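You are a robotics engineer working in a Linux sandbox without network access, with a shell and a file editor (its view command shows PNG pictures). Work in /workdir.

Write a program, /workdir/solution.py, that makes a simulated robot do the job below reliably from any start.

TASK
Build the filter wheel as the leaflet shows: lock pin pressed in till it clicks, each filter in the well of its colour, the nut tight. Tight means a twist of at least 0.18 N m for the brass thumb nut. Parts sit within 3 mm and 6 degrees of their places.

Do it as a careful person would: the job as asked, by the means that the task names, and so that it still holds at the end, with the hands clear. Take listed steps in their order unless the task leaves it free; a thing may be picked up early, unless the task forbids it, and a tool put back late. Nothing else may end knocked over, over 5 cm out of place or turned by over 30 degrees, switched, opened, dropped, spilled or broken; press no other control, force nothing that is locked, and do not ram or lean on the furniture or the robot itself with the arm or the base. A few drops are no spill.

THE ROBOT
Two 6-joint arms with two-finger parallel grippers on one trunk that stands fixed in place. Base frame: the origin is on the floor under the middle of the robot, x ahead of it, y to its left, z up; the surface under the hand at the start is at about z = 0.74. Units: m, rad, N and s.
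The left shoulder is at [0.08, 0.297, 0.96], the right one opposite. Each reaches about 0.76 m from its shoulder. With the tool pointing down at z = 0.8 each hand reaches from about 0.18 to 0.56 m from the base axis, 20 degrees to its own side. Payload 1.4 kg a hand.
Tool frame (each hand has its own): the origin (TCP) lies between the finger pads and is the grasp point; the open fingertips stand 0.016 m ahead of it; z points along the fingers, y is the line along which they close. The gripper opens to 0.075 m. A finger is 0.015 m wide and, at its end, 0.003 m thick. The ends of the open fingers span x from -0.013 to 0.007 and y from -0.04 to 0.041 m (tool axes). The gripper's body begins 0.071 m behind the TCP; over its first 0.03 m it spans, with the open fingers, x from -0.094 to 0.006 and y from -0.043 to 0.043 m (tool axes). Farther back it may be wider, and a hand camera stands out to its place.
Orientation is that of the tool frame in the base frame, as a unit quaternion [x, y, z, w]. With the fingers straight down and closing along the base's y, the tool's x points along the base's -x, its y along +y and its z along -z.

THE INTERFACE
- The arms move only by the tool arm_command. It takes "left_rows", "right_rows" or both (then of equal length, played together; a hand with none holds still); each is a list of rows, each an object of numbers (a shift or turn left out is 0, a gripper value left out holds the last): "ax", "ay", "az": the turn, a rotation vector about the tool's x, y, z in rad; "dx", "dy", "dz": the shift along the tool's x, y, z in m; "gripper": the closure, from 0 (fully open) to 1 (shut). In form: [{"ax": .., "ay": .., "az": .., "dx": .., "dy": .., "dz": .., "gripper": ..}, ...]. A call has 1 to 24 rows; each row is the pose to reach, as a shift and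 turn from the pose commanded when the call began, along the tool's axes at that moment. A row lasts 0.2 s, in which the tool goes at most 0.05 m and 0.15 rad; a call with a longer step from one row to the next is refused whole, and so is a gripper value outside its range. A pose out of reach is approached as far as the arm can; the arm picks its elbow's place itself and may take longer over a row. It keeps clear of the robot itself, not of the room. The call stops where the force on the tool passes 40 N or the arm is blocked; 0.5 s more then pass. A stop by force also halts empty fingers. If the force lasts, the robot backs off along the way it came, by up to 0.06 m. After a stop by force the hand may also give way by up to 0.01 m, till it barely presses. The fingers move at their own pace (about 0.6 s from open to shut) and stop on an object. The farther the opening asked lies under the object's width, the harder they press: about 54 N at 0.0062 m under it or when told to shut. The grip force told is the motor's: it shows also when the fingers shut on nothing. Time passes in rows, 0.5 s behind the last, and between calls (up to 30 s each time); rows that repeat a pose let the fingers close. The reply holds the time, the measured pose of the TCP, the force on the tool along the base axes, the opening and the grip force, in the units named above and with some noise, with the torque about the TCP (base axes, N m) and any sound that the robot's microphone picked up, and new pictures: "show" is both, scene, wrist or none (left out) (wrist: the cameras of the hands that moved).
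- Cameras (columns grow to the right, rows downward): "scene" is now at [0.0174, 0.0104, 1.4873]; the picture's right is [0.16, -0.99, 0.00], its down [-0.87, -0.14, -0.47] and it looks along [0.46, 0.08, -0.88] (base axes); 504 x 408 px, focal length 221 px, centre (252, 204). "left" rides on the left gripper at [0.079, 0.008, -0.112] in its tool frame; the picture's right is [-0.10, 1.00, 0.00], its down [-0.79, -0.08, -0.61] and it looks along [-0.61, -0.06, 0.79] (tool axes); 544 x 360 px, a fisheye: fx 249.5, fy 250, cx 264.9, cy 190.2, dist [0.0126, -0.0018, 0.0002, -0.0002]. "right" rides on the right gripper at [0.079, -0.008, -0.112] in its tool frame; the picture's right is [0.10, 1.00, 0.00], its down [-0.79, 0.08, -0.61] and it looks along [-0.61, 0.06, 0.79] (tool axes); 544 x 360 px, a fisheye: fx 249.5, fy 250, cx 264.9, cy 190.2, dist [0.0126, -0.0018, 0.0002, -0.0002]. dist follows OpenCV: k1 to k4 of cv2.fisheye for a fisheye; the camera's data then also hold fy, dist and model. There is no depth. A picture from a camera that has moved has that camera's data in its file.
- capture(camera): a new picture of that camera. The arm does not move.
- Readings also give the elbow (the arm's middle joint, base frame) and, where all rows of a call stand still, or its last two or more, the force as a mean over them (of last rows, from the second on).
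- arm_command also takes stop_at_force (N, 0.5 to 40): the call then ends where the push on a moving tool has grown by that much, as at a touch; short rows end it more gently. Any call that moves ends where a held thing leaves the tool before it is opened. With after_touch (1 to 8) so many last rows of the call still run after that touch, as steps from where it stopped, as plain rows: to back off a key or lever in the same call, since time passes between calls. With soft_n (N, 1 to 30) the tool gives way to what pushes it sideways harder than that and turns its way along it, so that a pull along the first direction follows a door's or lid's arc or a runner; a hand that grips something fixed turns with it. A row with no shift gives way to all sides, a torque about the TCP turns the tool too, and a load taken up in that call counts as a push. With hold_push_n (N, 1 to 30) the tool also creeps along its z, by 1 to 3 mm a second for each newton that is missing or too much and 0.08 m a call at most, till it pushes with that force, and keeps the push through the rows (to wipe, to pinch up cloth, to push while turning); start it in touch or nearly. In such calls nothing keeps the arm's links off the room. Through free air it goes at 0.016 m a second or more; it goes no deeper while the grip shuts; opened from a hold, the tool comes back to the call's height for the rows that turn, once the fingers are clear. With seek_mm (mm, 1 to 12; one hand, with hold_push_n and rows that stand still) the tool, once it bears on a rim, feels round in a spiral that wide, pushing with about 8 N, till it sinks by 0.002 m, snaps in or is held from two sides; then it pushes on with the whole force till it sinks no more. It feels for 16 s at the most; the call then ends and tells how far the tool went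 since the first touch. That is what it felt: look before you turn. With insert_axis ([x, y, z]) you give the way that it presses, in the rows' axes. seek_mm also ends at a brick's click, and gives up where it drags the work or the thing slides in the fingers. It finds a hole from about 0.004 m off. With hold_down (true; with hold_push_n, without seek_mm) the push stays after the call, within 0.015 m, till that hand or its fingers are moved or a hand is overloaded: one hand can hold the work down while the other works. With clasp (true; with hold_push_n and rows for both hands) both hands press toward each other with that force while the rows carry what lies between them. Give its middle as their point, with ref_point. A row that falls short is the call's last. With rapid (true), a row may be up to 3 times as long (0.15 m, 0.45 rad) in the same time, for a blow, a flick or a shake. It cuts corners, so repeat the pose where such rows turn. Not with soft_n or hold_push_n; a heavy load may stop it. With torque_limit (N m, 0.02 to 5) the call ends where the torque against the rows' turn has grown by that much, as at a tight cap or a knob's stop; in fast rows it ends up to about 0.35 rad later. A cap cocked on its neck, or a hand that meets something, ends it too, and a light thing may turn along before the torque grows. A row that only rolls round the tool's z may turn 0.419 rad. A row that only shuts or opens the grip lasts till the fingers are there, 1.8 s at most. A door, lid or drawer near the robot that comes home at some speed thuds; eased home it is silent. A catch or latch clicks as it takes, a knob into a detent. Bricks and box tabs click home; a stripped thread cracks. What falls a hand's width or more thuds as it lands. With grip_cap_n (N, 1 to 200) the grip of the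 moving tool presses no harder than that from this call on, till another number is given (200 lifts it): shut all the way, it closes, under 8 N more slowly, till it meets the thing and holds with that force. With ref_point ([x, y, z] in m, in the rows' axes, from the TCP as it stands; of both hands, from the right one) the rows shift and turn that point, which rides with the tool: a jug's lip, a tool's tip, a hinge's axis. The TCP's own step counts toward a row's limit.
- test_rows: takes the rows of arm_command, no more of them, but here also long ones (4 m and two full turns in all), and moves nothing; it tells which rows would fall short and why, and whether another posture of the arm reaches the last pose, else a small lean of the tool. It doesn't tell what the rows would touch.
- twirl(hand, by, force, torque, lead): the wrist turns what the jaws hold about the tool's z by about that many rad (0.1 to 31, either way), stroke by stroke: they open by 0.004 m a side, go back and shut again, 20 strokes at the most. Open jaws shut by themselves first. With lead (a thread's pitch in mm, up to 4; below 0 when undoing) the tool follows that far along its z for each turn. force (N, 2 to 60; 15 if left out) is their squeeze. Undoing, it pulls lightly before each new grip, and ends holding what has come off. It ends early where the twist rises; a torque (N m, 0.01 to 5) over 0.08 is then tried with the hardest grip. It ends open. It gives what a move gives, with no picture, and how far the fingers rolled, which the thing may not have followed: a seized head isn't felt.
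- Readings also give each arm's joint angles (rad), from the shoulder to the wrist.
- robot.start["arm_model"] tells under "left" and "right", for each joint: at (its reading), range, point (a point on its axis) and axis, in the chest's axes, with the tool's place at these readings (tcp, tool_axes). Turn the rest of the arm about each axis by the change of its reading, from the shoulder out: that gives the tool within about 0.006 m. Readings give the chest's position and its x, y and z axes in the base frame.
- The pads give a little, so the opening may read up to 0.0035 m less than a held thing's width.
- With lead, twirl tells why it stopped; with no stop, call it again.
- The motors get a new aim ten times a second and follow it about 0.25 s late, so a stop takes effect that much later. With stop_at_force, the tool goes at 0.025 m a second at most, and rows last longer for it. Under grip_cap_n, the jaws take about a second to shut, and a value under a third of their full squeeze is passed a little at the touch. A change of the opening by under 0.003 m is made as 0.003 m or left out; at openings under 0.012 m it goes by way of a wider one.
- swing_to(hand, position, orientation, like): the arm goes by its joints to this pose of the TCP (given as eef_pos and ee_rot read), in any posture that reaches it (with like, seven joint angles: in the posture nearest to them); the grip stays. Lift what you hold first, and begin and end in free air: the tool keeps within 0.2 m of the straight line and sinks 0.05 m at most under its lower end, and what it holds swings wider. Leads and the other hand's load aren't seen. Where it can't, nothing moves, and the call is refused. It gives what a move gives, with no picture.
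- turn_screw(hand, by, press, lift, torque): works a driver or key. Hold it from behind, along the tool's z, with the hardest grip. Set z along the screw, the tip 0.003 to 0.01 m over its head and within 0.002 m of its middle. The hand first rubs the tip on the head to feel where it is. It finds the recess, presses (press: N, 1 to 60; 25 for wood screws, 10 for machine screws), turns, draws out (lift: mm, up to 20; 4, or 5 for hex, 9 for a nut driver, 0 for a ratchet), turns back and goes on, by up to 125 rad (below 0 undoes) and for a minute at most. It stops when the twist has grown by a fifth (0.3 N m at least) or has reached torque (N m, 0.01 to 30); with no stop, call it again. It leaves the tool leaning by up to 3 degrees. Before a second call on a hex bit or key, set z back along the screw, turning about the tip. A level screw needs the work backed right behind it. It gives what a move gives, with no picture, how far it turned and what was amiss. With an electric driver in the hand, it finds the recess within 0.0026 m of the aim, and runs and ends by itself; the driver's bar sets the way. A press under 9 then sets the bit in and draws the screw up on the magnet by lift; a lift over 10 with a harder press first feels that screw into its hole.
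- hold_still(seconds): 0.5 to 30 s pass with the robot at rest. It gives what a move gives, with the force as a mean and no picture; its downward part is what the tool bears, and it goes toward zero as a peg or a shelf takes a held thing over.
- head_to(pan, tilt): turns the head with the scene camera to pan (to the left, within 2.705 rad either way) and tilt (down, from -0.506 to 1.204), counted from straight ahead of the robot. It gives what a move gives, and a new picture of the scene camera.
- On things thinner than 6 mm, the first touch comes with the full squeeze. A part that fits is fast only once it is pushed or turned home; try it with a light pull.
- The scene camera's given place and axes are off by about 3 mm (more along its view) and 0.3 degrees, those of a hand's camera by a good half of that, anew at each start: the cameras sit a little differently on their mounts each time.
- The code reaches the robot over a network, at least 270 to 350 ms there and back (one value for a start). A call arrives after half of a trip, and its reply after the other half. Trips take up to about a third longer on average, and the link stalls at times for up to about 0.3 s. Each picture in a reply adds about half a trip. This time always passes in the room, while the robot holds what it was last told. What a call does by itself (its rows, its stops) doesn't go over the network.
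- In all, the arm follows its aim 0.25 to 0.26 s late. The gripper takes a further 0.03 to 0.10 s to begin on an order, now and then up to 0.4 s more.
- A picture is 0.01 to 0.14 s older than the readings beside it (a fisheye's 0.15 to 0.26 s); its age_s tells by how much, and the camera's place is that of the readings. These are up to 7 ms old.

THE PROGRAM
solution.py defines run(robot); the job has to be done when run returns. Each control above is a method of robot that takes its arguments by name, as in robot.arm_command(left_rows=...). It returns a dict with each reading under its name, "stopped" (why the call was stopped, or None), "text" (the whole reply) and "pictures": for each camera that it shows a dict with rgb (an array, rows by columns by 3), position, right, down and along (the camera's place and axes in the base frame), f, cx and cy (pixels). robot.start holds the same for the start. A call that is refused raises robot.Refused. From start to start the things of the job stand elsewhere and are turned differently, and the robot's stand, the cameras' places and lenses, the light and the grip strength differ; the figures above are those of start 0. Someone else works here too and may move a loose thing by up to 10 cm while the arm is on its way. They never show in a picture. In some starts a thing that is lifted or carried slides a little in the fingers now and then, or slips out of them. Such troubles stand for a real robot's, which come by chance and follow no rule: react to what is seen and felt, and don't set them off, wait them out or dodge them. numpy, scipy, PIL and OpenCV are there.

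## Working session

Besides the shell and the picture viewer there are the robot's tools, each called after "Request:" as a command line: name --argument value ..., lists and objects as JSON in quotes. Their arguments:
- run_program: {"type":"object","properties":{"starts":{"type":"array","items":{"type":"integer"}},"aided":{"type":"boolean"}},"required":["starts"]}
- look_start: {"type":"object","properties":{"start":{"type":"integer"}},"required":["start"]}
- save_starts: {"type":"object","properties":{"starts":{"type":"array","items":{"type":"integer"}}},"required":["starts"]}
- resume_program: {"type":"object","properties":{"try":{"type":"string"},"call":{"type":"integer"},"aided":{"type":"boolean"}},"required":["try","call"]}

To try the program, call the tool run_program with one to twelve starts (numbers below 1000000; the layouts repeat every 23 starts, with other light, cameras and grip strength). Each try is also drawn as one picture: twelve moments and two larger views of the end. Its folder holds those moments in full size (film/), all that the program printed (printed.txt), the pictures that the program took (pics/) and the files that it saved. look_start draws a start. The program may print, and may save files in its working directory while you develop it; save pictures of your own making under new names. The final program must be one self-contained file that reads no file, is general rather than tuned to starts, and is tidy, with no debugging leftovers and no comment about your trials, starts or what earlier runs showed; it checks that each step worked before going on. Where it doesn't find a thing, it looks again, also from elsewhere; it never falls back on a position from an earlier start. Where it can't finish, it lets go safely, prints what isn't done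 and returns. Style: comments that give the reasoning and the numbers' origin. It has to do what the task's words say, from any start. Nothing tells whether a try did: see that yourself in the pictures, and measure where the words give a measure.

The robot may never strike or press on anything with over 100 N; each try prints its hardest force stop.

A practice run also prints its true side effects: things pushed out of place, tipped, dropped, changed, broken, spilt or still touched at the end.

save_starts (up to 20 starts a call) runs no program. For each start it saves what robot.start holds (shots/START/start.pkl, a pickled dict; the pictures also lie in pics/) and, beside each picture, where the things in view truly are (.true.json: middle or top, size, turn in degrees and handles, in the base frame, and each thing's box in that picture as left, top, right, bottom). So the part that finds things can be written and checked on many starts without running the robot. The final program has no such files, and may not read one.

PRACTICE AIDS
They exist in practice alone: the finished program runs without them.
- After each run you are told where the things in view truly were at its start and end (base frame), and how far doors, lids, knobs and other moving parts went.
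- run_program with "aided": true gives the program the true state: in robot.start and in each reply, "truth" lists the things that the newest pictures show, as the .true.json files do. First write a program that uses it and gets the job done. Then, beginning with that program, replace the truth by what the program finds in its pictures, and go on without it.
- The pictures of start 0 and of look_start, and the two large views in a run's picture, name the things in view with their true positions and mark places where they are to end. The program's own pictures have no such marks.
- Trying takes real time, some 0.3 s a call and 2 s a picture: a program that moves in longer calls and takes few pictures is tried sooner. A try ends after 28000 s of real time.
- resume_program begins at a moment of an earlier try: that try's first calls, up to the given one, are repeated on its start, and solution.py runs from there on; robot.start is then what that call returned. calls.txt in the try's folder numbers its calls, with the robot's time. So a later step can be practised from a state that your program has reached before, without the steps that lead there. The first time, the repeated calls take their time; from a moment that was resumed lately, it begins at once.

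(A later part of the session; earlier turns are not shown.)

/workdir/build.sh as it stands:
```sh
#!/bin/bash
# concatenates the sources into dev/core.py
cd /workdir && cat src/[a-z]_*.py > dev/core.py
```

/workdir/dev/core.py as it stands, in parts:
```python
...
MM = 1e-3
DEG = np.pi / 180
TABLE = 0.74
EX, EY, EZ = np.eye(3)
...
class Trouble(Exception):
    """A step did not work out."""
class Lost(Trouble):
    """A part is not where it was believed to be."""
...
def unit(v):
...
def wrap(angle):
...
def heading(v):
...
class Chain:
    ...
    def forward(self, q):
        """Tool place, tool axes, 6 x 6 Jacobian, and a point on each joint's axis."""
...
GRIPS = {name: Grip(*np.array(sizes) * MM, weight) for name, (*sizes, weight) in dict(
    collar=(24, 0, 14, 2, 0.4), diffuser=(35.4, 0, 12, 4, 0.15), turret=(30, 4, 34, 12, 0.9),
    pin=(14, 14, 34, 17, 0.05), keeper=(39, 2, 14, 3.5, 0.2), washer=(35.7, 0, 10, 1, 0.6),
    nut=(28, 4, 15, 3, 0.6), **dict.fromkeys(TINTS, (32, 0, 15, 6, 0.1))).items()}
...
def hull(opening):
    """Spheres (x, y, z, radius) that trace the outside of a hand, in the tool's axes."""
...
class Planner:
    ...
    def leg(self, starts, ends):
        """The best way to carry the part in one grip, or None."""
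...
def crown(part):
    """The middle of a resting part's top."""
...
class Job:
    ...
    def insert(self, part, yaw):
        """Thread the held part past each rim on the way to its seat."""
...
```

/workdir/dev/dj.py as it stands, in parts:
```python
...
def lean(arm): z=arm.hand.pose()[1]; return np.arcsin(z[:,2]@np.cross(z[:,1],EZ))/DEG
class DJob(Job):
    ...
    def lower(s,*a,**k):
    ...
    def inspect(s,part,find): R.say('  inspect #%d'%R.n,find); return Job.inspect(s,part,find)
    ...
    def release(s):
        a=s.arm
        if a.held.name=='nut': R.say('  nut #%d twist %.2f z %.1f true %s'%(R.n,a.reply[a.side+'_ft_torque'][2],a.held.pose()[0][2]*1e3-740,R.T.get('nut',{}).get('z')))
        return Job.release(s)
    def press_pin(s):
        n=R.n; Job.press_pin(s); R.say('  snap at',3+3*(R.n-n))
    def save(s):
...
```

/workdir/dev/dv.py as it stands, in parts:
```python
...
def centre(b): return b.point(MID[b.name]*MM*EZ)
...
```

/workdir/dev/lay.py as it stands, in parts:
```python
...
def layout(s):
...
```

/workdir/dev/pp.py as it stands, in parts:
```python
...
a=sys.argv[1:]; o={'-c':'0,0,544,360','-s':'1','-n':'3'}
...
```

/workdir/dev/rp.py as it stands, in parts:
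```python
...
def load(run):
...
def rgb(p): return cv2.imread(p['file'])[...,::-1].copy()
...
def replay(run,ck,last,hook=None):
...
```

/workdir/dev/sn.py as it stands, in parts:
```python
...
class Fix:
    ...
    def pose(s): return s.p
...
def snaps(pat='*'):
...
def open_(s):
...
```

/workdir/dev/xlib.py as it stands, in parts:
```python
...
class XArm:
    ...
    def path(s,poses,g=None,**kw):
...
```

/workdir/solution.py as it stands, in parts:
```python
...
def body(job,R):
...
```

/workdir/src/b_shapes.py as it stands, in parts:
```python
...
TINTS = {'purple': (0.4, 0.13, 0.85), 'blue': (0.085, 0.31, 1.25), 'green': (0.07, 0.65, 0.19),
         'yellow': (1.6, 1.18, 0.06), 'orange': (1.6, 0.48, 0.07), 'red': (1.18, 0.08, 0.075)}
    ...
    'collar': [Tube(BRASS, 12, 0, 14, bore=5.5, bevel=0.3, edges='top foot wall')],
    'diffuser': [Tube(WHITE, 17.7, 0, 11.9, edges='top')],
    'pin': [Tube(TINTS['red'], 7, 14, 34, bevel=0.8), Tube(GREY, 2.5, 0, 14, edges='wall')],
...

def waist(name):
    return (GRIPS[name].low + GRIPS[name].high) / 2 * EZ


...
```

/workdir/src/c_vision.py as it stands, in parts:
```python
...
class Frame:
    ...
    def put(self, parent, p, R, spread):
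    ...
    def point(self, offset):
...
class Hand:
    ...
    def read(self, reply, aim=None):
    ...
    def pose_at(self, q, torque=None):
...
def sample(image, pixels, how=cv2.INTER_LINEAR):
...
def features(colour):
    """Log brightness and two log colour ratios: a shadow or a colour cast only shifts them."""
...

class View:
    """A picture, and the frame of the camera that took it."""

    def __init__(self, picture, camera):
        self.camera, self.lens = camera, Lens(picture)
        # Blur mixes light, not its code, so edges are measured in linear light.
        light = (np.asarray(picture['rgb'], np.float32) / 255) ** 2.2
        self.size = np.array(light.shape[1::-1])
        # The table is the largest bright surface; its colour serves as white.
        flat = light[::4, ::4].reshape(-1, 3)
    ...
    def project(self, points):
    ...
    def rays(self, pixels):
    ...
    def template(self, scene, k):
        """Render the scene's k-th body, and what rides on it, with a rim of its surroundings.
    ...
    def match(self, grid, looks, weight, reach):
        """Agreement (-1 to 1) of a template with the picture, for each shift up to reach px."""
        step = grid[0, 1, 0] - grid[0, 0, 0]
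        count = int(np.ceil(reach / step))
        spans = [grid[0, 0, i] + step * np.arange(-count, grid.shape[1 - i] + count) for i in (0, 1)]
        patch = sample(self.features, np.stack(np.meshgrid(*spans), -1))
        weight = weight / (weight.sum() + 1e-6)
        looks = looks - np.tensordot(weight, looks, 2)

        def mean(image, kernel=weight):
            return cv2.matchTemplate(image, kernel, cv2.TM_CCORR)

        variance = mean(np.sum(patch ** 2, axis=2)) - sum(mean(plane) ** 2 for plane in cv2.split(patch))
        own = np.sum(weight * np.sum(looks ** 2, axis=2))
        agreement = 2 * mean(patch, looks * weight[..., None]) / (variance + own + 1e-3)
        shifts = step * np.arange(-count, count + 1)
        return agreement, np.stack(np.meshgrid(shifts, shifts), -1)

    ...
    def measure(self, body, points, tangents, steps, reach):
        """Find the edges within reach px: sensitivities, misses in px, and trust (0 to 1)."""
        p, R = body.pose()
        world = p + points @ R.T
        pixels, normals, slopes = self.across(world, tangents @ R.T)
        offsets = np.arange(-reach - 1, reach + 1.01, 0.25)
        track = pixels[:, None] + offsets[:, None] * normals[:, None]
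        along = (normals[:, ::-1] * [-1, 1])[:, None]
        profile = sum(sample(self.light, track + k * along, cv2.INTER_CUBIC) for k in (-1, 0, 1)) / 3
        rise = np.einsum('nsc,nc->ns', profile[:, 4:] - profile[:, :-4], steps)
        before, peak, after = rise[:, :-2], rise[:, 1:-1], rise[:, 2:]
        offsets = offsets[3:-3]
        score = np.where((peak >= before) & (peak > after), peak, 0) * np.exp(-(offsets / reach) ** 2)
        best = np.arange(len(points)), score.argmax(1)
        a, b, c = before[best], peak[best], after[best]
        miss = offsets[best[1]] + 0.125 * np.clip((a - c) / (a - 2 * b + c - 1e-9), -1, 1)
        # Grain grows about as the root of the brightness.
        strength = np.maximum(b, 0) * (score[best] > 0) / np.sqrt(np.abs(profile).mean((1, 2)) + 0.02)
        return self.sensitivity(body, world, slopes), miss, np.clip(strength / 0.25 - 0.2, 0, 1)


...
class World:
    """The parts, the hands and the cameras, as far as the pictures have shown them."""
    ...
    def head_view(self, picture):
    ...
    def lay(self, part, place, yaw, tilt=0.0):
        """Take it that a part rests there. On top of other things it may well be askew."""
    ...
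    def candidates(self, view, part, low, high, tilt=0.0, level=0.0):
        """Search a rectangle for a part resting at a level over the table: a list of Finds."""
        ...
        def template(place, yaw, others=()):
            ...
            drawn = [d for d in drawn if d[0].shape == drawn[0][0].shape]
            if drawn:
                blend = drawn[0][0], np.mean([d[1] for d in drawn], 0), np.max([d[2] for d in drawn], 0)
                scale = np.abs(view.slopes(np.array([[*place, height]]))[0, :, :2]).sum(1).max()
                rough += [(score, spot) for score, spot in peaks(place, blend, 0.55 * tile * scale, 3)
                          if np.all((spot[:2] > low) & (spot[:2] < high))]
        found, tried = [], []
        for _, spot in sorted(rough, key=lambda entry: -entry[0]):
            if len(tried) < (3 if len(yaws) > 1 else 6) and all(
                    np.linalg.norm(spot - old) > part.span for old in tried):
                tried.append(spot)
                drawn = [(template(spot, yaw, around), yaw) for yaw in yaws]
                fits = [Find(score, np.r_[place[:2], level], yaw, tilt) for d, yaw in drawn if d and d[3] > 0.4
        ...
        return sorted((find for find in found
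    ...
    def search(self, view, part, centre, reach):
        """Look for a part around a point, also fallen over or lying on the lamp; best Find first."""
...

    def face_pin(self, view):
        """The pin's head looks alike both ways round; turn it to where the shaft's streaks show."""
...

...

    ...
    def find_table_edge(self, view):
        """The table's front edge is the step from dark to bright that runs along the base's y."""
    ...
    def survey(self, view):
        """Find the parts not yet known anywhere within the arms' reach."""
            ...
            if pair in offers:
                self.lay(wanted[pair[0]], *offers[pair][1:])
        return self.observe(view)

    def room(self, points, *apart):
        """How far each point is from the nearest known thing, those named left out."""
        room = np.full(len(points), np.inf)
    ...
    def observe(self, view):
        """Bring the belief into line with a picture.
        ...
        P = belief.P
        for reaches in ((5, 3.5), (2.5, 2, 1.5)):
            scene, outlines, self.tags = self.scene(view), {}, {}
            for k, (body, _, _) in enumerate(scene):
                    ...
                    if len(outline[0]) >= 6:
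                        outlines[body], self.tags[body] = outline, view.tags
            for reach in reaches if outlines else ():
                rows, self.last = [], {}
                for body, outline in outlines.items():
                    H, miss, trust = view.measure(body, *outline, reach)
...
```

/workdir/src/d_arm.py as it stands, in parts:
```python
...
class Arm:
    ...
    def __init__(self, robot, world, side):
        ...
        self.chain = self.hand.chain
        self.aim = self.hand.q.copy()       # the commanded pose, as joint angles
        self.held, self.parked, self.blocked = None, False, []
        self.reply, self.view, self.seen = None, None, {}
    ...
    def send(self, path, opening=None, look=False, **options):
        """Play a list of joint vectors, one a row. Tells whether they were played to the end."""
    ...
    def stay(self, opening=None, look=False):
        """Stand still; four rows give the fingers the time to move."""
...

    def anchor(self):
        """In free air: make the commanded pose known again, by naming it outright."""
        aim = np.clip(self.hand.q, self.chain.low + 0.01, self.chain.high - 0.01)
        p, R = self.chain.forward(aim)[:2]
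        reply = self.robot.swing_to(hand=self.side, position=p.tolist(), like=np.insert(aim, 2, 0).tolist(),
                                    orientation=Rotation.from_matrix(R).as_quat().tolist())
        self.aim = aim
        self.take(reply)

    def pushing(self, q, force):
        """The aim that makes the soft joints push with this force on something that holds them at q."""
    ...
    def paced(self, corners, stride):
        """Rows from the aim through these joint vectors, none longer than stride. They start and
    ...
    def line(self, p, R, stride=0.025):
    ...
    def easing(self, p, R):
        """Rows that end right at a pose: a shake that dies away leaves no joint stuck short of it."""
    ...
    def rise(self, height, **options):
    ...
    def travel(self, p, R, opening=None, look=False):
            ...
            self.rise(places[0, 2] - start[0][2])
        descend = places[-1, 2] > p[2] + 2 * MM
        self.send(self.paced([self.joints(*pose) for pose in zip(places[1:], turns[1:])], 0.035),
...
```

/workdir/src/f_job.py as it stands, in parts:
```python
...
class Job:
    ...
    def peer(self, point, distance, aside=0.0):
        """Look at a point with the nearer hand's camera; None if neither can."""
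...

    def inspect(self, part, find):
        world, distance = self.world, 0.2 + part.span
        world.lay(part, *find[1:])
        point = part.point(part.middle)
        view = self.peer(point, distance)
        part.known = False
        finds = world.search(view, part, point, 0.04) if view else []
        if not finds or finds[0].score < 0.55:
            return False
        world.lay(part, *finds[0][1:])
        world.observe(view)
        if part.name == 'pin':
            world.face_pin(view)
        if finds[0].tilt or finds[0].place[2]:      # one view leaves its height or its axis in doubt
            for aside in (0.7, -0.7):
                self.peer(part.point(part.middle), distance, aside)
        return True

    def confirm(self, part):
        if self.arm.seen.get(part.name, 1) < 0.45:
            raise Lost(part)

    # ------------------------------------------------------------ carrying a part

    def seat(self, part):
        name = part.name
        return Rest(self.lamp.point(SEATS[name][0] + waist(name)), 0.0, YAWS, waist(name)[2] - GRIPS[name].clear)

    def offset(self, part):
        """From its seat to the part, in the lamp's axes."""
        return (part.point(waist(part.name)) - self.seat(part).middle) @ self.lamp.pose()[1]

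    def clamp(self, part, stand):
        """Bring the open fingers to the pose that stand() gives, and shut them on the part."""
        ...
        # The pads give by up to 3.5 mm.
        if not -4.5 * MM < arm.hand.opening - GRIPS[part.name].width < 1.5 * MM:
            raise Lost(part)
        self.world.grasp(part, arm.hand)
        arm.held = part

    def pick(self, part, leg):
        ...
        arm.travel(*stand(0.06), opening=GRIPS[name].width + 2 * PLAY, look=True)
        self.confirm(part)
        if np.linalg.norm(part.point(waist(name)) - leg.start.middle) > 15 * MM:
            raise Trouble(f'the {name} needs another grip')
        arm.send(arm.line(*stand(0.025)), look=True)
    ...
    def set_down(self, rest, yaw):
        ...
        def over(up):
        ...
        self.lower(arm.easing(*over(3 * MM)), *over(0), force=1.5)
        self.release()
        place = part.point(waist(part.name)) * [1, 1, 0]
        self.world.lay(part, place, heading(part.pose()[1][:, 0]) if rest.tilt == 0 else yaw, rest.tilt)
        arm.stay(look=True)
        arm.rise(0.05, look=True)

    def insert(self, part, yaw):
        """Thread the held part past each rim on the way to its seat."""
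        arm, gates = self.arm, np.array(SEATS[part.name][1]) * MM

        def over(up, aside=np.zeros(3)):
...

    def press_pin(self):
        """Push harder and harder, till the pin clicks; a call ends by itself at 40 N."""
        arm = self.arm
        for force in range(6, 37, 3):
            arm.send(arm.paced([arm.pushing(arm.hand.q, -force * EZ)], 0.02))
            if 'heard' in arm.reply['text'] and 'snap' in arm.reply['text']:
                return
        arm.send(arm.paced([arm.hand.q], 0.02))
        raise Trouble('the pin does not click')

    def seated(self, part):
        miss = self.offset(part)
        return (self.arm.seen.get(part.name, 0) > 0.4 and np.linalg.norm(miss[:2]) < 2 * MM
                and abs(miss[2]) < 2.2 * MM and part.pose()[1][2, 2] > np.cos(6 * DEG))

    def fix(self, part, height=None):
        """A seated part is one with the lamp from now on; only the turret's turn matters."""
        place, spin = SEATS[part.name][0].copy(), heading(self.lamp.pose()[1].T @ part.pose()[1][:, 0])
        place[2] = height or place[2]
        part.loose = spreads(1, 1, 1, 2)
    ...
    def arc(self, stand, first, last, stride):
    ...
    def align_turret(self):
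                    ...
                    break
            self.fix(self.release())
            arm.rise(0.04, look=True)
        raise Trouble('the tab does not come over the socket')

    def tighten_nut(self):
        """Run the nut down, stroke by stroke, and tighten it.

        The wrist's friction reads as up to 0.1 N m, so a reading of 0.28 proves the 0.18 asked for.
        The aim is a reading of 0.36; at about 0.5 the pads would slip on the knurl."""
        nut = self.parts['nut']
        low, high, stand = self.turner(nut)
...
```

```bash
cd /workdir && grep -E "STOP" runs/029_start2/log.txt | grep "^  #" | cut -c1-330; ./L 029 -a | tail -24 | cut -c1-120
```

```text
  #17  left=2 t 43.5 F [0.6, 0.0, 0.4] open 0.0 35.9 STOP stopped in row 2 (left hand): the arm was blocked (hand on something outside); the commanded pose is now the measured one stops so far: 1 | stopped in row 2 (left hand): the arm was blocked (hand on something outside); the commanded pose is now the measured one
  #26  left=6 t 64.4 F [0.2, -0.5, 0.5] open 0.0 36.0 STOP stopped in row 6 (left hand): the arm was blocked (hand on something outside); the commanded pose is now the measured one stops so far: 2 | stopped in row 6 (left hand): the arm was blocked (hand on something outside); the commanded pose is now the measured one
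  #44  left=3 t 96.8 F [-1.7, 0.9, 7.4] open 0.0 36.5 STOP stopped in row 3 (left hand): the arm was blocked (hand on something outside); the commanded pose is now the measured one stops so far: 3 | stopped in row 3 (left hand): the arm was blocked (hand on something outside); the commanded pose is now the measured one
  #63  left=3 t 129.5 F [-0.9, 0.9, 6.1] open 0.0 35.9 STOP stopped in row 3 (left hand): the arm was blocked (hand on something outside); the commanded pose is now the measured one stops so far: 4 | stopped in row 3 (left hand): the arm was blocked (hand on something outside); the commanded pose is now the measured one
  #70  left=3 t 147.4 F [1.6, -1.0, 6.2] open 0.0 35.9  stops so far: 4
  #71  left=3 t 148.8 F [-1.3, 0.4, 8.8] open 0.0 36.2  stops so far: 4
  #72  left=3 t 150.3 F [2.0, -1.4, 10.3] open 0.0 35.6  stops so far: 4
  #73  left=3 t 151.7 F [-0.2, -1.0, 13.3] open 0.0 36.4  stops so far: 4
  #74  left=3 t 153.1 F [-0.6, 0.1, 14.9] open 0.0 36.4  stops so far: 4
  #75  left=3 t 154.5 F [-1.1, 0.9, 17.1] open 0.0 36.0  stops so far: 4
  #76  left=3 t 155.9 F [-0.4, 0.7, 19.2] open 0.0 35.9  stops so far: 4
  #77  left=3 t 157.3 F [-0.4, 0.6, 20.4] open 0.0 35.8  stops so far: 4
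  #78  left=3 t 158.7 F [-0.8, 0.0, 23.3] open 0.0 36.3  stops so far: 4
  #79  left=3 t 160.4 F [-2.0, 1.2, 24.9] open 0.0 36.1  stops so far: 4
  #80  left=3 t 161.8 F [1.3, -0.9, 26.7] open 0.0 36.2  stops so far: 4
  #81  left=3 t 163.3 F [0.5, 0.1, 27.9] open 0.0 36.3  stops so far: 4
  #82  left=3 t 164.7 F [-0.4, -0.4, 30.7] open 0.0 36.3  stops so far: 4
  #83  left=3 t 166.7 F [-3.6, 3.1, 5.0] open 0.0 35.9  stops so far: 4
  #84  left=3 t 168.2 F [0.6, -0.7, 3.8] open 0.0 35.7  stops so far: 4
  #85  left=3 t 169.7 F [1.1, 1.0, 5.0] open 0.0 36.4  stops so far: 4
  #86  left=3 t 171.1 F [-1.2, 0.2, 7.7] open 0.0 36.3  stops so far: 4
  full lag 176 deg 29.5 dq [ 0.    0.21  0.13  0.13 -0.22 -0.  ] F [-1.2, 0.2, 7.7] tcp [497.  69. 795.] None
  #87  left=16 t 175.1 F [-0.4, 1.4, -0.4] open 0.0 35.7  stops so far: 4
  #88  left=14 t 178.8 F [2.1, -1.0, 0.3] open 0.0 35.6  stops so far: 4
  #89  left=24 t 184.4 F [0.8, -0.2, 0.6] open 0.0 36.7  stops so far: 4
  #90  left=6 t 186.5 F [0.1, -1.1, 0.8] open 0.0 36.3  stops so far: 4
  #91 head_to pan=0.15 tilt=1.0 t 187.8 F [-0.1, -0.4, 0.6] open 0.0752 0.1  stops so far: 4
END ok done 0 calls 91 real 225 |
```

```bash
cd /workdir && python - <<'E'
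import sys; sys.path.insert(0,'/workdir/dev')
from rp import *
d,start,rec=load('029_start2'); rec={r[0]:r for r in rec}
for n in list(range(80,92)):
    r=rec[n][3]; k=rec[n][2]; print(n,r['t'],r['left_eef_pos'],r['left_joint angles'],r['left_ft_force'],np.array(list(k['left_rows'][-1].values())[:6])*1e3 if 'left_rows' in k else '')
print([l for l in rec[83][3]['text'].split('\n') if not l.startswith(('left_','right_'))])
E
```

```text
80 161.8 [0.4924, 0.0698, 0.7899] [0.611, 0.881, 0.0, 1.361, 0.67, 2.155, 1.1] [1.3, -0.9, 26.7] [  7.76   4.74   4.92 -13.78  20.16  13.  ]
81 163.3 [0.4904, 0.0702, 0.7851] [0.613, 0.885, 0.0, 1.374, 0.658, 2.159, 1.1] [0.5, 0.1, 27.9] [  7.66   5.14   5.   -12.4   20.34  10.07]
82 164.7 [0.4899, 0.0699, 0.7842] [0.614, 0.883, 0.0, 1.381, 0.651, 2.157, 1.1] [-0.4, -0.4, 30.7] [  9.6    3.93   8.03 -15.36  17.68  10.67]
83 166.7 [0.4978, 0.069, 0.7959] [0.614, 0.871, 0.0, 1.367, 0.648, 2.182, 1.101] [-3.6, 3.1, 5.0] [  7.71   4.49   5.27 -13.66  20.97  10.68]
84 168.2 [0.4979, 0.0694, 0.7962] [0.613, 0.869, 0.0, 1.368, 0.649, 2.182, 1.105] [0.6, -0.7, 3.8] [  1.59   4.89  -0.95 -19.7    7.01  10.85]
85 169.7 [0.4969, 0.0683, 0.7958] [0.614, 0.871, 0.0, 1.363, 0.658, 2.176, 1.11] [1.1, 1.0, 5.0] [  6.78   4.68   4.63 -17.07  22.15   6.01]
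86 171.1 [0.4974, 0.0691, 0.7949] [0.611, 0.876, 0.0, 1.354, 0.667, 2.175, 1.119] [-1.2, 0.2, 7.7] [  7.22   3.22   4.29 -16.39  24.6    6.43]
87 175.1 [0.5418, 0.0462, 0.9124] [0.646, 0.672, 0.0, 1.382, 0.482, 2.335, 1.073] [-0.4, 1.4, -0.4] [-121.63  -48.87 -117.16  275.54 -370.42 -229.76]
88 178.8 [0.5316, 0.0319, 1.0705] [0.728, 0.382, 0.0, 1.471, 0.244, 2.517, 0.949] [2.1, -1.0, 0.3] [-111.75  -42.66 -106.66  213.59 -272.13 -170.05]
89 184.4 [0.3338, 0.477, 1.0371] [-0.621, -0.115, 0.0, 1.758, 0.956, 1.536, 0.216] [0.8, -0.2, 0.6] [-183.68  450.3   -49.12 -477.72  609.76   52.17]
90 186.5 [0.2267, 0.4955, 0.9949] [-1.047, -0.045, 0.0, 1.82, 1.213, 1.253, -0.133] [0.1, -1.1, 0.8] [  67.7    93.09   -5.18  124.24  302.51 -117.25]
91 187.8 [0.2267, 0.4955, 0.9948] [-1.047, -0.045, 0.0, 1.82, 1.213, 1.253, -0.133] [0.4, 0.2, 0.4] 
['t: 166.7', "left joints allow a turn about the tool's z of: [3.316, -0.873]", 'chest position: [-0.0003, 0.0001, 0.96]', 'chest axes: [[1.0, 0.0, 0.0001], [0.0, 1.0, 0.0], [-0.0001, 0.0, 1.0]]', 'head pan, tilt: [0.148, 1.002]', 'stops so far: 4']
```

```bash
cd /workdir && python - <<'E'
import sys; sys.path.insert(0,'/workdir/dev')
from rp import *
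take=Arm.take
def t(a,reply):
    take(a,reply); n=dj.R.n
    if n in (116,117,152,153,174,175,196,197,218,219):
        p,R=a.hand.pose(); W=a.world; sp=hull(a.hand.opening); z=(p+sp[:,:3]@R.T)[:,2]-sp[:,3]-W.table.pose()[0][2]
        pa=a.hand.pose_at(a.aim)[0]; pin=W.parts['pin']
        print(n,'lean %.1f'%dj.lean(a),'lag',(pa-p)*1e3,'low',(sp[z.argmin()]*1e3).round(0),'%.1f'%(z.min()*1e3),'tips %.1f cam %.1f'%(z[sp[:,2]>.012].min()*1e3,z[sp[:,0]>.07].min()*1e3),'pin in hand',(pin.point(waist('pin'))-p)@R*1e3,reply[a.side+'_ft_force'],reply[a.side+'_ft_torque'], 'y',R[:,1])
Arm.take=t
replay('027_start10',106,219)
E
python dev/pp.py 027_start10:116,151,152,173,174 -c 120,20,420,300 -s 1 -n 5
```

```text
116 lean 47.0 lag [0.38 0.56 0.98] low [ 7. 15. 17.  0.] 0.6 tips 0.6 cam 10.8 pin in hand [ 1.34  0.99 12.9 ] [0.5, -0.2, -0.2] [0.01, 0.04, 0.02] y [-0.18  0.98 -0.01]
117 lean 47.0 lag [0.38 0.56 0.97] low [ 7.  9. 17.  0.] 0.7 tips 0.7 cam 10.8 pin in hand [ 1.35  0.99 12.9 ] [0.4, 0.1, 0.0] [-0.01, 0.02, 0.01] y [-0.18  0.98 -0.  ]
152 lean 43.7 lag [-2.68  8.86  0.3 ] low [ 7. 15. 17.  0.] 0.7 tips 0.7 cam 19.2 pin in hand [ 1.33  9.98 13.46] [-2.0, -0.5, 4.0] [0.02, 0.07, 0.03] y [-0.34  0.94 -0.06]
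153 lean 43.8 lag [-2.6   8.68  0.32] low [ 7. 15. 17.  0.] 0.7 tips 0.7 cam 19.2 pin in hand [ 1.25  9.8  13.55] [-2.5, -0.4, 3.2] [0.01, 0.05, 0.03] y [-0.34  0.94 -0.06]
174 lean 46.8 lag [-1.39  8.7   0.84] low [ 7. 15. 17.  0.] 0.5 tips 0.5 cam 11.2 pin in hand [ 0.09  4.7  14.92] [-1.9, -0.5, 1.1] [0.05, -0.02, 0.03] y [-0.34  0.94 -0.05]
175 lean 46.7 lag [-1.48  7.55  0.5 ] low [ 7. 15. 17.  0.] 0.5 tips 0.5 cam 11.4 pin in hand [ 1.18  7.58 13.56] [-2.8, -0.9, 1.5] [0.02, 0.0, 0.0] y [-0.34  0.94 -0.05]
196 lean 46.4 lag [-1.94  8.46  0.42] low [ 7. 15. 17.  0.] 0.4 tips 0.4 cam 12.2 pin in hand [8.   5.32 6.57] [0.4, 0.2, 0.4] [-0.01, 0.01, 0.0] y [-0.36  0.93 -0.06]
197 lean 46.6 lag [-1.99  8.47  0.51] low [ 7. 15. 17.  0.] 0.5 tips 0.5 cam 11.7 pin in hand [ 1.57  9.2  13.04] [-0.3, -0.6, -0.5] [0.01, 0.03, -0.03] y [-0.29  0.96 -0.05]
218 lean 48.9 lag [-0.96  8.88  0.28] low [ 7. 15. 17.  0.] 0.5 tips 0.5 cam 5.7 pin in hand [-0.01  9.41 14.94] [-0.3, 0.1, 1.6] [0.03, -0.01, -0.05] y [-0.42  0.9  -0.05]
219 lean 49.0 lag [-1.6   8.89  0.31] low [ 7. 15. 17.  0.] 0.5 tips 0.5 cam 5.4 pin in hand [ 0.29  9.17 14.56] [-0.4, 1.3, -0.3] [0.02, -0.06, 0.01] y [-0.43  0.9  -0.05]
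```

View /workdir/tmp/a.png

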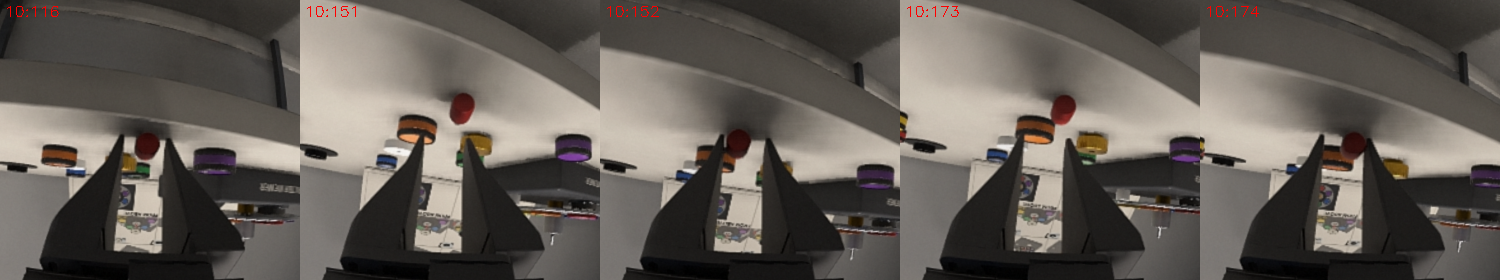

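```bash
cd /workdir && cat > tmp/ed.py <<'E'
def sub(f,a,b):
    f='/workdir/src/'+f; s=open(f).read(); assert s.count(a)==1,(f,s.count(a),a); open(f,'w').write(s.replace(a,b))
def cut(f,a,b,new):
    """replace from the start of a up to (not including) b"""
    f='/workdir/src/'+f; s=open(f).read(); assert s.count(a)==1,(f,s.count(a),a); i=s.index(a); j=s.index(b,i+1) if b else len(s); open(f,'w').write(s[:i]+new+s[j:])
E
python - <<'E'
import sys; sys.path.insert(0,'/workdir/tmp')
from ed import *
V='c_vision.py'
sub(V,'''class View:
''','''def outlines(image):
    """The direction of each edge as a doubled angle, of a length that goes to 1 with its contrast.
    Metal may be brighter or darker than what is behind it; this is the same either way."""
    gx, gy = (cv2.Sobel(image, cv2.CV_32F, *order, scale=1 / 8) for order in ((1, 0), (0, 1)))
    xx, yy, xy = (cv2.GaussianBlur(np.sum(term, axis=2), (0, 0), 0.7) for term in (gx * gx, gy * gy, gx * gy))
    return np.dstack([xx - yy, 2 * xy]) / (xx + yy + 0.04 ** 2)[..., None]


class View:
''')
cut(V,'''        patch = sample(self.features, np.stack(np.meshgrid(*spans), -1))''','''        shifts = step * np.arange(-count''','''        patch = sample(cv2.GaussianBlur(self.features, (0, 0), 0.4 * step) if step > 1 else self.features,
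                       np.stack(np.meshgrid(*spans), -1))
        weight = weight / (weight.sum() + 1e-6)

        def mean(image, kernel=weight):
            return cv2.matchTemplate(image, kernel, cv2.TM_CCORR)

        def likeness(seen, drawn, level=0.0):
            power = mean(np.sum(seen ** 2, axis=2)) - level + np.sum(weight * np.sum(drawn ** 2, axis=2))
            return 2 * mean(seen, drawn * weight[..., None]) / (power + 1e-3)

        shades = likeness(patch, looks - np.tensordot(weight, looks, 2), sum(mean(plane) ** 2 for plane in cv2.split(patch)))
        lines = outlines(looks)
        agreement = (shades + 2 * likeness(outlines(patch), lines * np.linalg.norm(lines, axis=2, keepdims=True))) / 3
''')
sub(V,'''        # Grain grows about''','''        if body.span < 0.06:    # blur would pass for a change of size, so its distance is left alone
            sight = unit(p + R @ body.middle - self.camera.pose()[0])
            slopes = slopes - np.outer(slopes @ sight, sight)
        # Grain grows about''')
s=open('/workdir/src/'+V).read()
s=s.replace("scene, outlines, self.tags = self.scene(view), {}, {}","scene, rims, self.tags = self.scene(view), {}, {}").replace("outlines[body], self.tags[body] = outline","rims[body], self.tags[body] = outline").replace("for reach in reaches if outlines else ()","for reach in reaches if rims else ()").replace("for body, outline in outlines.items()","for body, outline in rims.items()")
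open('/workdir/src/'+V,'w').write(s)
sub(V,'''    def face_pin(self, view):''','''    def identify(self, view, part):
        """Which loose part this is: cells differ in colour, the washer from the diffuser by its bore."""
        names = [name for name in next((group for group in TWINS if part.name in group), [part.name])
                 if name == part.name or self.parts[name].parent is not self.parts['lamp']]
        scene = self.scene(view)
        drawn = view.template(scene, [thing[0] for thing in scene].index(part))
        if drawn and part.name in TINTS:
            chroma = np.linalg.norm(drawn[1][..., 1:], axis=2) * drawn[2]
            hue = np.median(sample(view.features, drawn[0])[chroma > 0.8 * chroma.max(), 1:], axis=0)
            return max(names, key=lambda name: unit(features(np.array(TINTS[name]))[1:]) @ hue)
        if drawn and 'washer' in names and len(names) > 1 and abs(part.pose()[1][2, 2]) > 0.9:
            radius, angle = np.meshgrid(np.arange(1, 11) * MM, np.arange(0, 360, 20) * DEG)
            face = crown(part) + np.dstack([radius * np.cos(angle), radius * np.sin(angle), 0 * angle])
            shade = sample(view.features, view.project(face))[..., 0]
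            self.depth = np.percentile(shade[:, 6:], 20) - np.percentile(shade[:, :4], 15)
            return 'washer' if self.depth > 0.2 else 'diffuser'
        return part.name

    def exchange(self, part, twin):
        """Two parts have been taken for each other."""
        for field in ('slot', 'parent', 'p', 'R', 'known', 'loose'):
            mine, theirs = getattr(part, field), getattr(twin, field)
            setattr(part, field, theirs)
            setattr(twin, field, mine)

    def face_pin(self, view):''')
sub('b_shapes.py','''

def waist(name):''','''TWINS = [('collar', 'nut'), ('diffuser', 'washer'), tuple(TINTS)]     # parts of like shape


def waist(name):''')
E
./build.sh; cat > tmp/e2.py <<'E'
import sys; sys.path.insert(0,'/workdir/dev')
from sn import *
import collections
class W0(World):
    def __init__(s): pass
    def scene(s,v=None): return s.sc
out=collections.defaultdict(list)
for s in snaps():
    v,scene,good,_=open_(s); W=W0(); W.sc=scene; W.parts=BODY
    for b,p,R in scene:
        if b.name in good and (b.name in TINTS or b.name in('washer','diffuser')) and np.linalg.norm(p-s['cam'][0])<.3 and s['held']!=b.name and p[2]<s['table']+.003:
            b.put(None,p,R,np.zeros(6)); d=v.template(scene,[t[0] for t in scene].index(b))
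            if d is None or d[3]<.5: continue
            n=W.identify(v,b)
            if b.name in TINTS:
                ch=np.linalg.norm(d[1][...,1:],axis=2)*d[2]; h=np.median(sample(v.features,d[0])[ch>.8*ch.max(),1:],0); out[b.name].append((wrap(heading(h)-heading(features(np.array(TINTS[b.name]))[1:]))/DEG,n==b.name,s['run'],s['n']))
            else: out[b.name].append((W.depth*100,n==b.name,s['run'],s['n']))
for k,g in out.items(): x=np.array([r[0] for r in g]); print(k,len(g),np.percentile(x,[0,5,50,95,100]).round(0),[r[2:] for r in g if not r[1]][:6])
print({n:round(heading(features(np.array(t))[1:])/DEG) for n,t in TINTS.items()})
E
python tmp/e2.py
```

```text
diffuser 42 [-27. -13.  -1.   0.   0.] []
purple 71 [-3. -2.  1.  3.  5.] []
green 22 [-126.  -63.   -1.    2.    2.] [('027_start10', 116), ('027_start10', 118)]
orange 61 [-16. -11.  -3.   2.   4.] [('027_start10', 195), ('027_start10', 196)]
washer 31 [-42. -13.  46. 185. 203.] [('027_start10', 143), ('027_start10', 173), ('027_start10', 196), ('027_start10', 217), ('027_start10', 218), ('027_start10', 239)]
yellow 23 [-7. -6. -2.  2.  2.] []
blue 14 [-2. -2. -2.  1.  1.] []
red 25 [-2. -1.  0.  1.  1.] []
{'purple': -53, 'blue': -115, 'green': 172, 'yellow': 82, 'orange': 56, 'red': 27}
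```

```bash
cd /workdir && sed -i 's/if d is None or d\[3\]<.5: continue/if d is None or d[3]<.5 or unit(s["cam"][0]-p)[2]<.42: continue/' tmp/e2.py && python tmp/e2.py && python - <<'E'
import sys; sys.path.insert(0,'/workdir/tmp')
from ed import *
A='d_arm.py'; J='f_job.py'
cut(A,'''    def anchor(self):''','''    def pushing''','''    def anchor(self):
        """In free air: after a stop the commanded pose is only roughly known, so name it outright."""
        aim = np.clip(self.hand.q, self.chain.low + 0.01, self.chain.high - 0.01)
        p, R = self.chain.forward(aim)[:2]
        reply = self.robot.swing_to(hand=self.side, position=p.tolist(), like=np.insert(aim, 2, 0).tolist(),
                                    orientation=Rotation.from_matrix(R).as_quat().tolist())
        self.aim, self.adrift = aim, False
        self.take(reply)

''')
sub(A,"            self.aim = self.hand.q.copy()\n        if self.held:","            self.aim, self.adrift = self.hand.q.copy(), True\n        if self.held:")
sub(A,"self.held, self.parked, self.blocked = None, False, []","self.held, self.parked, self.adrift, self.blocked = None, False, False, []")
sub(A,'''        descend = places[-1, 2]''','''        if self.adrift:
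            self.anchor()
        descend = places[-1, 2]''')
cut(J,'''    def inspect(self, part, find):''','''    # ------------------------------------------------------------ carrying''','''    def inspect(self, part, find):
        """Have a close look at a find. Tells whether the part's place is known after that."""
        world, distance = self.world, 0.2 + part.span
        world.lay(part, *find[1:])
        point = part.point(part.middle)
        view = self.peer(point, distance)
        part.known = False
        finds = world.search(view, part, point, 0.04) if view else []
        if not finds or finds[0].score < 0.6:
            return False
        world.lay(part, *finds[0][1:])
        world.observe(view)
        name = world.identify(view, part)
        if name != part.name:
            world.exchange(part, self.parts[name])
            return part.known
        if part.name == 'pin':
            world.face_pin(view)
        if finds[0].tilt or finds[0].place[2]:      # one view leaves its height or its axis in doubt
            for aside in (0.7, -0.7):
                self.peer(part.point(part.middle), distance, aside)
        return True

    def confirm(self, part):
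        if self.arm.seen.get(part.name, 1) < 0.45:
            raise Lost(part)

    def mistaken(self, part, name):
        if name != part.name:
            self.world.exchange(part, self.parts[name])
            raise Trouble(f'that is the {name}, not the {part.name}')

''')
sub(J,'''        if not -4.5 * MM < arm.hand.opening - GRIPS[part.name].width < 1.5 * MM:
            raise Lost(part)''','''        if not -4.5 * MM < arm.hand.opening - GRIPS[part.name].width < 1.5 * MM:
            if part.name == 'collar' and -3 * MM < arm.hand.opening - GRIPS['nut'].width < 0:
                self.mistaken(part, 'nut')
            raise Lost(part)''')
sub(J,'''        self.confirm(part)
        if np.linalg.norm(part.point(waist(name)) - leg.start.middle)''','''        self.confirm(part)
        self.mistaken(part, self.world.identify(arm.view, part))
        if np.linalg.norm(part.point(waist(name)) - leg.start.middle)''')
cut(J,'''    def press_pin(self):''','''    def fix(''','''    def press_pin(self):
        """Push harder and harder, till the pin clicks. Each push ends within its call: a soft arm
        that is left far behind its aim counts as blocked."""
        arm, rest = self.arm, self.arm.aim
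        for force in (14, 19, 24, 29, 34):
            peak = arm.pushing(arm.hand.q, -force * EZ)
            rows = arm.paced([peak], 0.04)
            arm.send(rows + [peak] * 2 + rows[-2::-1] + [rest], look=True)
            if 'snap' in arm.reply['text']:
                return True
            if self.offset(arm.held)[2] > 8 * MM:
                return False
        raise Trouble('the pin does not click')

    def seated(self, part):
        miss = self.offset(part)
        return self.arm.seen.get(part.name, 0) > 0.4 and np.linalg.norm(miss) < 2 * MM

''')
sub(J,'''        self.release()
        self.arm.stay(look=True)
        self.arm.rise(0.045, look=True)
        if not self.seated(part):
            self.peer(seat.middle, 0.2)
            if not self.seated(part):
                raise Trouble(f'the {part.name} does not sit right')
        self.fix(part)
        return True
''','''        self.fix(self.release())
        self.arm.rise(0.045, look=True)
        if not self.seated(part):
            self.fix(part)
            self.peer(seat.middle, 0.2)
            if not self.seated(part):
                raise Lost(part)
        self.fix(part)
        return True
''')
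sub(J,'''        if part.name == 'pin':
            self.press_pin()
        elif gates[-1] > 6 * MM:
            self.lower(arm.line(*over(2 * MM), stride=0.008), *over(0))
''','''        if part.name == 'pin':
            # The turret turns along with the pin, so the socket can only be missed along that arc.
            for dodge in np.array([0, 1.5, -1.5, 3, -3]) * MM:
                if self.press_pin():
                    return
                aside = dodge * self.lamp.pose()[1][:, 1]
                self.lower(arm.easing(*over(11.5 * MM, aside)), *over(6 * MM, aside))
            raise Trouble('the pin misses the socket')
        if gates[-1] > 6 * MM:
            self.lower(arm.line(*over(2 * MM), stride=0.008), *over(0))
''')
sub('c_vision.py',"for reaches in ((5, 3.5), (2.5, 2, 1.5)):","for reaches in ((6, 4.5), (3.5, 2.5), (2, 1.5)):")
E
./build.sh; sed -i "s/n=R.n; Job.press_pin(s); R.say('  snap at',3+3\*(R.n-n))/n=R.n; ok=Job.press_pin(s); s.tell('press %s %d'%(ok,R.n-n),s.arm.held); return ok/" dev/dj.py
cat > tmp/e3.py <<'E'
import sys; sys.path.insert(0,'/workdir/dev')
from rp import *
# survey on the parked head pictures, and the turret search of start 2
import importlib
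for f in sorted(glob.glob('/workdir/runs/02[679]_*/rec.pkl')):
    d,start,rec=load(f.split('/')[-2]); r=[x for x in rec if x[1]=='head_to'][0][3]; p=r['pictures']['scene']; p['rgb']=rgb(p)
    T=layout(int(d.split('start')[-1]))[1]; W=World(start); t0=time.time(); W.survey(W.head_view(p))
    print(d[-11:],'%.0fs'%(time.time()-t0),[(n,b.known and int(np.linalg.norm((centre(b)-T[n]['c'])[:2])*1e3)) for n,b in W.parts.items() if n in T and n!='leaflet' and (not b.known or np.linalg.norm((centre(b)-T[n]['c'])[:2])>.016)],'leaf',W.parts['leaflet'].known and ((W.parts['leaflet'].pose()[0]-T['leaflet']['c'])[:2]*1e3).round(),['%.2f'%x.score for x in W.offers['leaflet'][:1]],'min',min((round(float(o[0].score),2),n) for n,o in W.offers.items() if o and n!='leaflet'))
E
sed -i 's/^from rp import \*/from rp import *\nfrom lay import layout/' tmp/e3.py; python tmp/e3.py
```

```text
diffuser 42 [-27. -13.  -1.   0.   0.] []
purple 49 [-3. -2.  1.  2.  3.] []
green 16 [-4. -3. -1.  2.  2.] []
orange 34 [-9. -7. -1.  3.  4.] []
yellow 4 [1. 1. 2. 2. 2.] []
blue 14 [-2. -2. -2.  1.  1.] []
washer 11 [-16. -10. 127. 199. 203.] [('027_start16', 28), ('027_start16', 29), ('027_start16', 44), ('027_start16', 50)]
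red 25 [-2. -1.  0.  1.  1.] []
{'purple': -53, 'blue': -115, 'green': 172, 'yellow': 82, 'orange': 56, 'red': 27}Traceback (most recent call last):
  File "/workdir/tmp/e3.py", line 9, in <module>
    print(d[-11:],'%.0fs'%(time.time()-t0),[(n,b.known and int(np.linalg.norm((centre(b)-T[n]['c'])[:2])*1e3)) for n,b in W.parts.items() if n in T and n!='leaflet' and (not b.known or np.linalg.norm((centre(b)-T[n]['c'])[:2])>.016)],'leaf',W.parts['leaflet'].known and ((W.parts['leaflet'].pose()[0]-T['leaflet']['c'])[:2]*1e3).round(),['%.2f'%x.score for x in W.offers['leaflet'][:1]],'min',min((round(float(o[0].score),2),n) for n,o in W.offers.items() if o and n!='leaflet'))
                                                                                                                                                                                                                                                                                                             ~^^^^^^^^^^^
KeyError: 'leaflet'
```

```bash
cd /workdir && python - <<'E'
import sys; sys.path.insert(0,'/workdir/tmp')
from ed import *
cut('c_vision.py',"            radius, angle = np.meshgrid(np.arange(1, 11)","        return part.name\n",'''            face = crown(part) + np.stack(np.meshgrid(np.arange(-12, 13), np.arange(-12, 13), 0), -1)[:, :, 0] * MM
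            shade = cv2.GaussianBlur(sample(view.features, view.project(face))[..., 0], (0, 0), 1)
            self.depth = cv2.morphologyEx(shade, cv2.MORPH_BLACKHAT, np.ones((11, 11)))[7:-7, 7:-7].max()
            return 'washer' if self.depth > 0.2 else 'diffuser'
''')
E
./build.sh; python tmp/e2.py | grep -E "^(diff|wash)"; grep -o '"name": "[^"]*"' shots/2/pics/*scene*.true.json | cut -d'"' -f4 | tr '\n' ','; sed -i "s/W.parts\['leaflet'\].known and ((W.parts\['leaflet'\].pose()\[0\]-T\['leaflet'\]\['c'\])\[:2\]\*1e3).round()/W.parts['leaflet'].known and (W.parts['leaflet'].pose()[0][:2]*1e3).round()/" tmp/e3.py; python tmp/e3.py
```

```text
diffuser 42 [0. 1. 2. 3. 3.] []
washer 11 [143. 144. 175. 219. 224.] []
filter viewer lamp,opal diffuser,brass collar,filter turret,red filter cell,orange filter cell,yellow filter cell,green filter cell,blue filter cell,purple filter cell,keeper ring,thick washer,brass thumb nut,lock pin,pin holder,/026_start2 7s [] leaf [708. 193.] ['0.51'] min (0.83, 'turret')
/027_start1 8s [('pin', False)] leaf [669. 200.] ['0.49'] min (0.66, 'pin')
027_start10 7s [] leaf False [] min (0.81, 'pin')
027_start16 7s [] leaf [731. 193.] ['0.49'] min (0.76, 'diffuser')
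/027_start2 7s [] leaf [708. 193.] ['0.52'] min (0.83, 'diffuser')
/027_start5 7s [('yellow', 234), ('orange', 229)] leaf [680. 189.] ['0.50'] min (0.79, 'turret')
/027_start9 6s [('pin', False)] leaf [624.  30.] ['0.51'] min (0.73, 'pin')
/029_start2 6s [] leaf [708. 193.] ['0.52'] min (0.83, 'diffuser')
```

```bash
cd /workdir && python dev/pp.py 027_start1:3 027_start9:3 027_start10:3 -c 40,60,440,300 -s 1.3 -n 3
```

```text
(no output)
```

View /workdir/tmp/a.png

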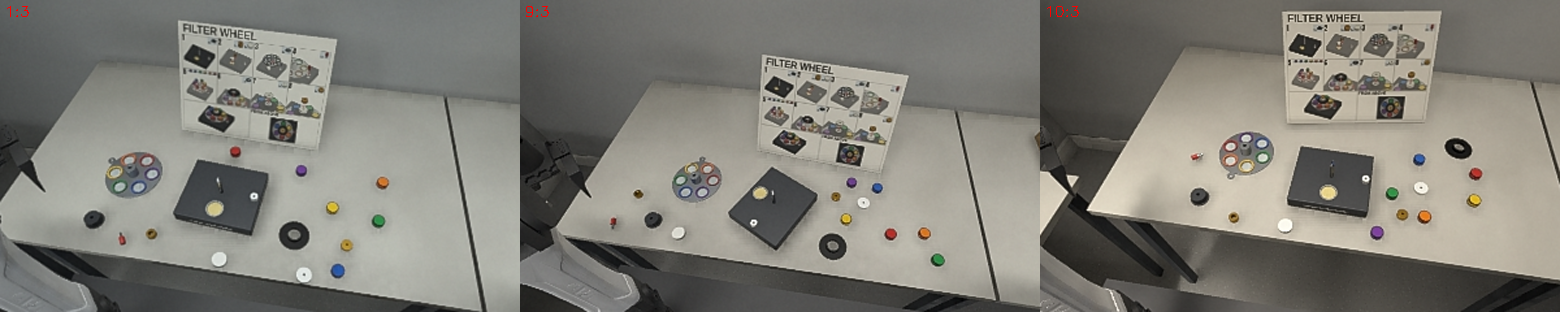

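```bash
cd /workdir && python - <<'E'
import sys; sys.path.insert(0,'/workdir/tmp')
from ed import *
V='c_vision.py'
sub(V,"len(tried) < (3 if len(yaws) > 1 else 6)","len(tried) < (3 if part.span > 0.06 else 8)")
sub(V,"self.depth > 0.2","self.depth > 0.4")
sub(V,'''                self.lay(wanted[pair[0]], *offers[pair][1:])
        return self.observe(view)''','''                self.lay(wanted[pair[0]], *offers[pair][1:])
        self.observe(view)
        for part in wanted:
            if part.known and part.name in TINTS:
                self.exchange(part, self.parts[self.identify(view, part)])''')
E
./build.sh; python tmp/e3.py; python - <<'E'
import sys; sys.path.insert(0,'/workdir/dev')
from rp import *
d,start,rec=load('027_start10'); r=[x for x in rec if x[1]=='head_to'][0][3]; p=r['pictures']['scene']; p['rgb']=rgb(p)
W=World(start); v=W.head_view(p); W.find_table_edge(v)
u=np.array([[40+(1286-1040)/1.3,60+122/1.3],[40+(1428-1040)/1.3,60+122/1.3]]); ray=v.rays(u); e=v.camera.pose()[0]; print(e+ray*(TABLE-e[2])/ray[:,2:])
print(W.candidates(v,W.parts['leaflet'],np.array([.3,-.5]),np.array([.85,.75])))
print(W.candidates(v,W.parts['leaflet'],np.array([.3,-.5]),np.array([.95,.75])))
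# the turret in start 2
d,start,rec=load('027_start2'); s=[s for s in pickle.load(open('/workdir/tmp/snap/027_start2.pkl','rb')) if s['n']==54][0]
from sn import *
v,scene,good,_=open_(s); W=World(start)
for b,P,R in scene[:-1]:
    if b.name!='turret': W.parts[b.name].put(None,P,R,np.zeros(6)); W.parts[b.name].known=True
print(s['T']['turret'],[(f.score,f.place,f.yaw/DEG) for f in W.search(v,W.parts['turret'],np.array([.52,.38,.74]),.04)])
E
```

```text
/026_start2 8s [] leaf [708. 193.] ['0.51'] min (0.83, 'turret')
/027_start1 8s [] leaf [669. 200.] ['0.49'] min (0.84, 'lamp')
027_start10 8s [] leaf False [] min (0.81, 'pin')
027_start16 7s [] leaf [731. 193.] ['0.49'] min (0.76, 'diffuser')
/027_start2 7s [] leaf [708. 193.] ['0.52'] min (0.83, 'diffuser')
/027_start5 7s [] leaf [680. 189.] ['0.50'] min (0.79, 'turret')
/027_start9 7s [] leaf [624.  30.] ['0.51'] min (0.82, 'pin')
/029_start2 7s [] leaf [708. 193.] ['0.52'] min (0.83, 'diffuser')
[[ 0.72  0.21  0.74]
 [ 0.79 -0.22  0.74]]
[Find(score=np.float32(0.28474683), place=array([ 0.79, -0.21,  0.  ]), yaw=np.float64(0.15707963267948966), tilt=0.0)]
[Find(score=np.float32(0.5052418), place=array([0.76, 0.  , 0.  ]), yaw=np.float64(0.15707963267948966), tilt=0.0)]
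{'c': array([0.52, 0.38, 0.76]), 'yaw': 9.0, 'tilt': 0, 'z': [0.74, 0.774]} [(np.float32(0.65141165), array([0.52, 0.38, 0.  ]), np.float64(10.0))]
```

```bash
cd /workdir && python - <<'E'
import sys; sys.path.insert(0,'/workdir/tmp')
from ed import *
V='c_vision.py'
sub(V,"len(tried) < (3 if part.span > 0.06 else 8) and all(\n                    np.linalg.norm(spot - old) > part.span for old in tried)","len(tried) < (4 if part.span > 0.06 else 8) and all(\n                    np.linalg.norm(spot - old) > min(part.span, 0.06) for old in tried)")
E
./build.sh; cat > tmp/e4.py <<'E'
import sys; sys.path.insert(0,'/workdir/dev')
from rp import *
from sn import *
import collections
rng=np.random.default_rng(int(sys.argv[1])); S=[s for s in snaps() if s['cam'][0][2]>.93]; start=load('027_start2')[1]; out=collections.defaultdict(list)
for i in rng.permutation(len(S))[:9]:
    s=S[i]; v,scene,good,_=open_(s); e,A=s['cam']; c=e+A[:,2]*(.74-e[2])/A[2,2]
    for name in('turret','collar','diffuser','washer','red','pin','keeper','nut'):
        W=World(start); W.table.p[2]=s['table']; W.scene=lambda view=None,W=W:[(b,*b.pose()) for b in W.parts.values() if b.known]+([scene[-1]] if view else [])
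        for b,P,R in scene[:-1]:
            if b.name!=name: W.parts[b.name].put(None,P,R,np.zeros(6)); W.parts[b.name].known=True
        t0=time.time(); F=W.search(v,W.parts[name],c,.13); t=s['T'][name]['c']
        ok=[f for f in F if np.linalg.norm((f.place-t)[:2])<.02]; bad=[f for f in F if np.linalg.norm((f.place-t)[:2])>=.03]
        if bad: out[name].append('%.0f%s'%(bad[0].score*100,'L' if bad[0].place[2] else ''))
        if name in good and np.abs(t-c)[:2].max()<.12 and s['held']!=name and t[2]<.76: out[name+'+'].append('%.0f/%.0f'%(ok[0].score*100,ok[0].tilt/DEG) if ok else 'miss')
for k in sorted(out): print(k,*out[k])
E
export OMP_NUM_THREADS=1; python tmp/e4.py 1 > tmp/o1 & python tmp/e4.py 2 > tmp/o2; wait; cat tmp/o1 tmp/o2
```

```text
collar 58 70L 34 58L 47L 52L 57 27 71
diffuser 53 79L 59 74L 78 77 67L 65 62
keeper 52 30
nut 56L 67L 46L 53L 50L 56L 54 32 61
nut+ miss miss
pin 49L 47L 63L 48L 62L 55L 50L
pin+ 84/90
red 63 61L 38 60L 63L 62L 61L 56 54
turret 42L 46L 49L 51L 48L 50L 58L
turret+ 80/0
washer 64L 73L 44 60L 61L 74 71L 52 62
washer+ 84/0 33/90
collar 58L 44L 51L 51L 54L 61L 49L 50L 58
diffuser 72L 81L 70L 81L 77L 85L 77 69 66L
diffuser+ 86/0
nut 54L 62L 52L 60L 58L 61L 49L 49L 55
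pin 57L 56L 42L 53L 61L 61L 51L 52L 50L
red 57L 63L 63L 73L 61L 70L 54L 55L 58L
red+ miss 96/0
turret 47L 42L 43L 50L 41L 49L 51L 46L 58L
washer 73L 69L 72L 68 65L 83L 74 67 80L
washer+ miss
```

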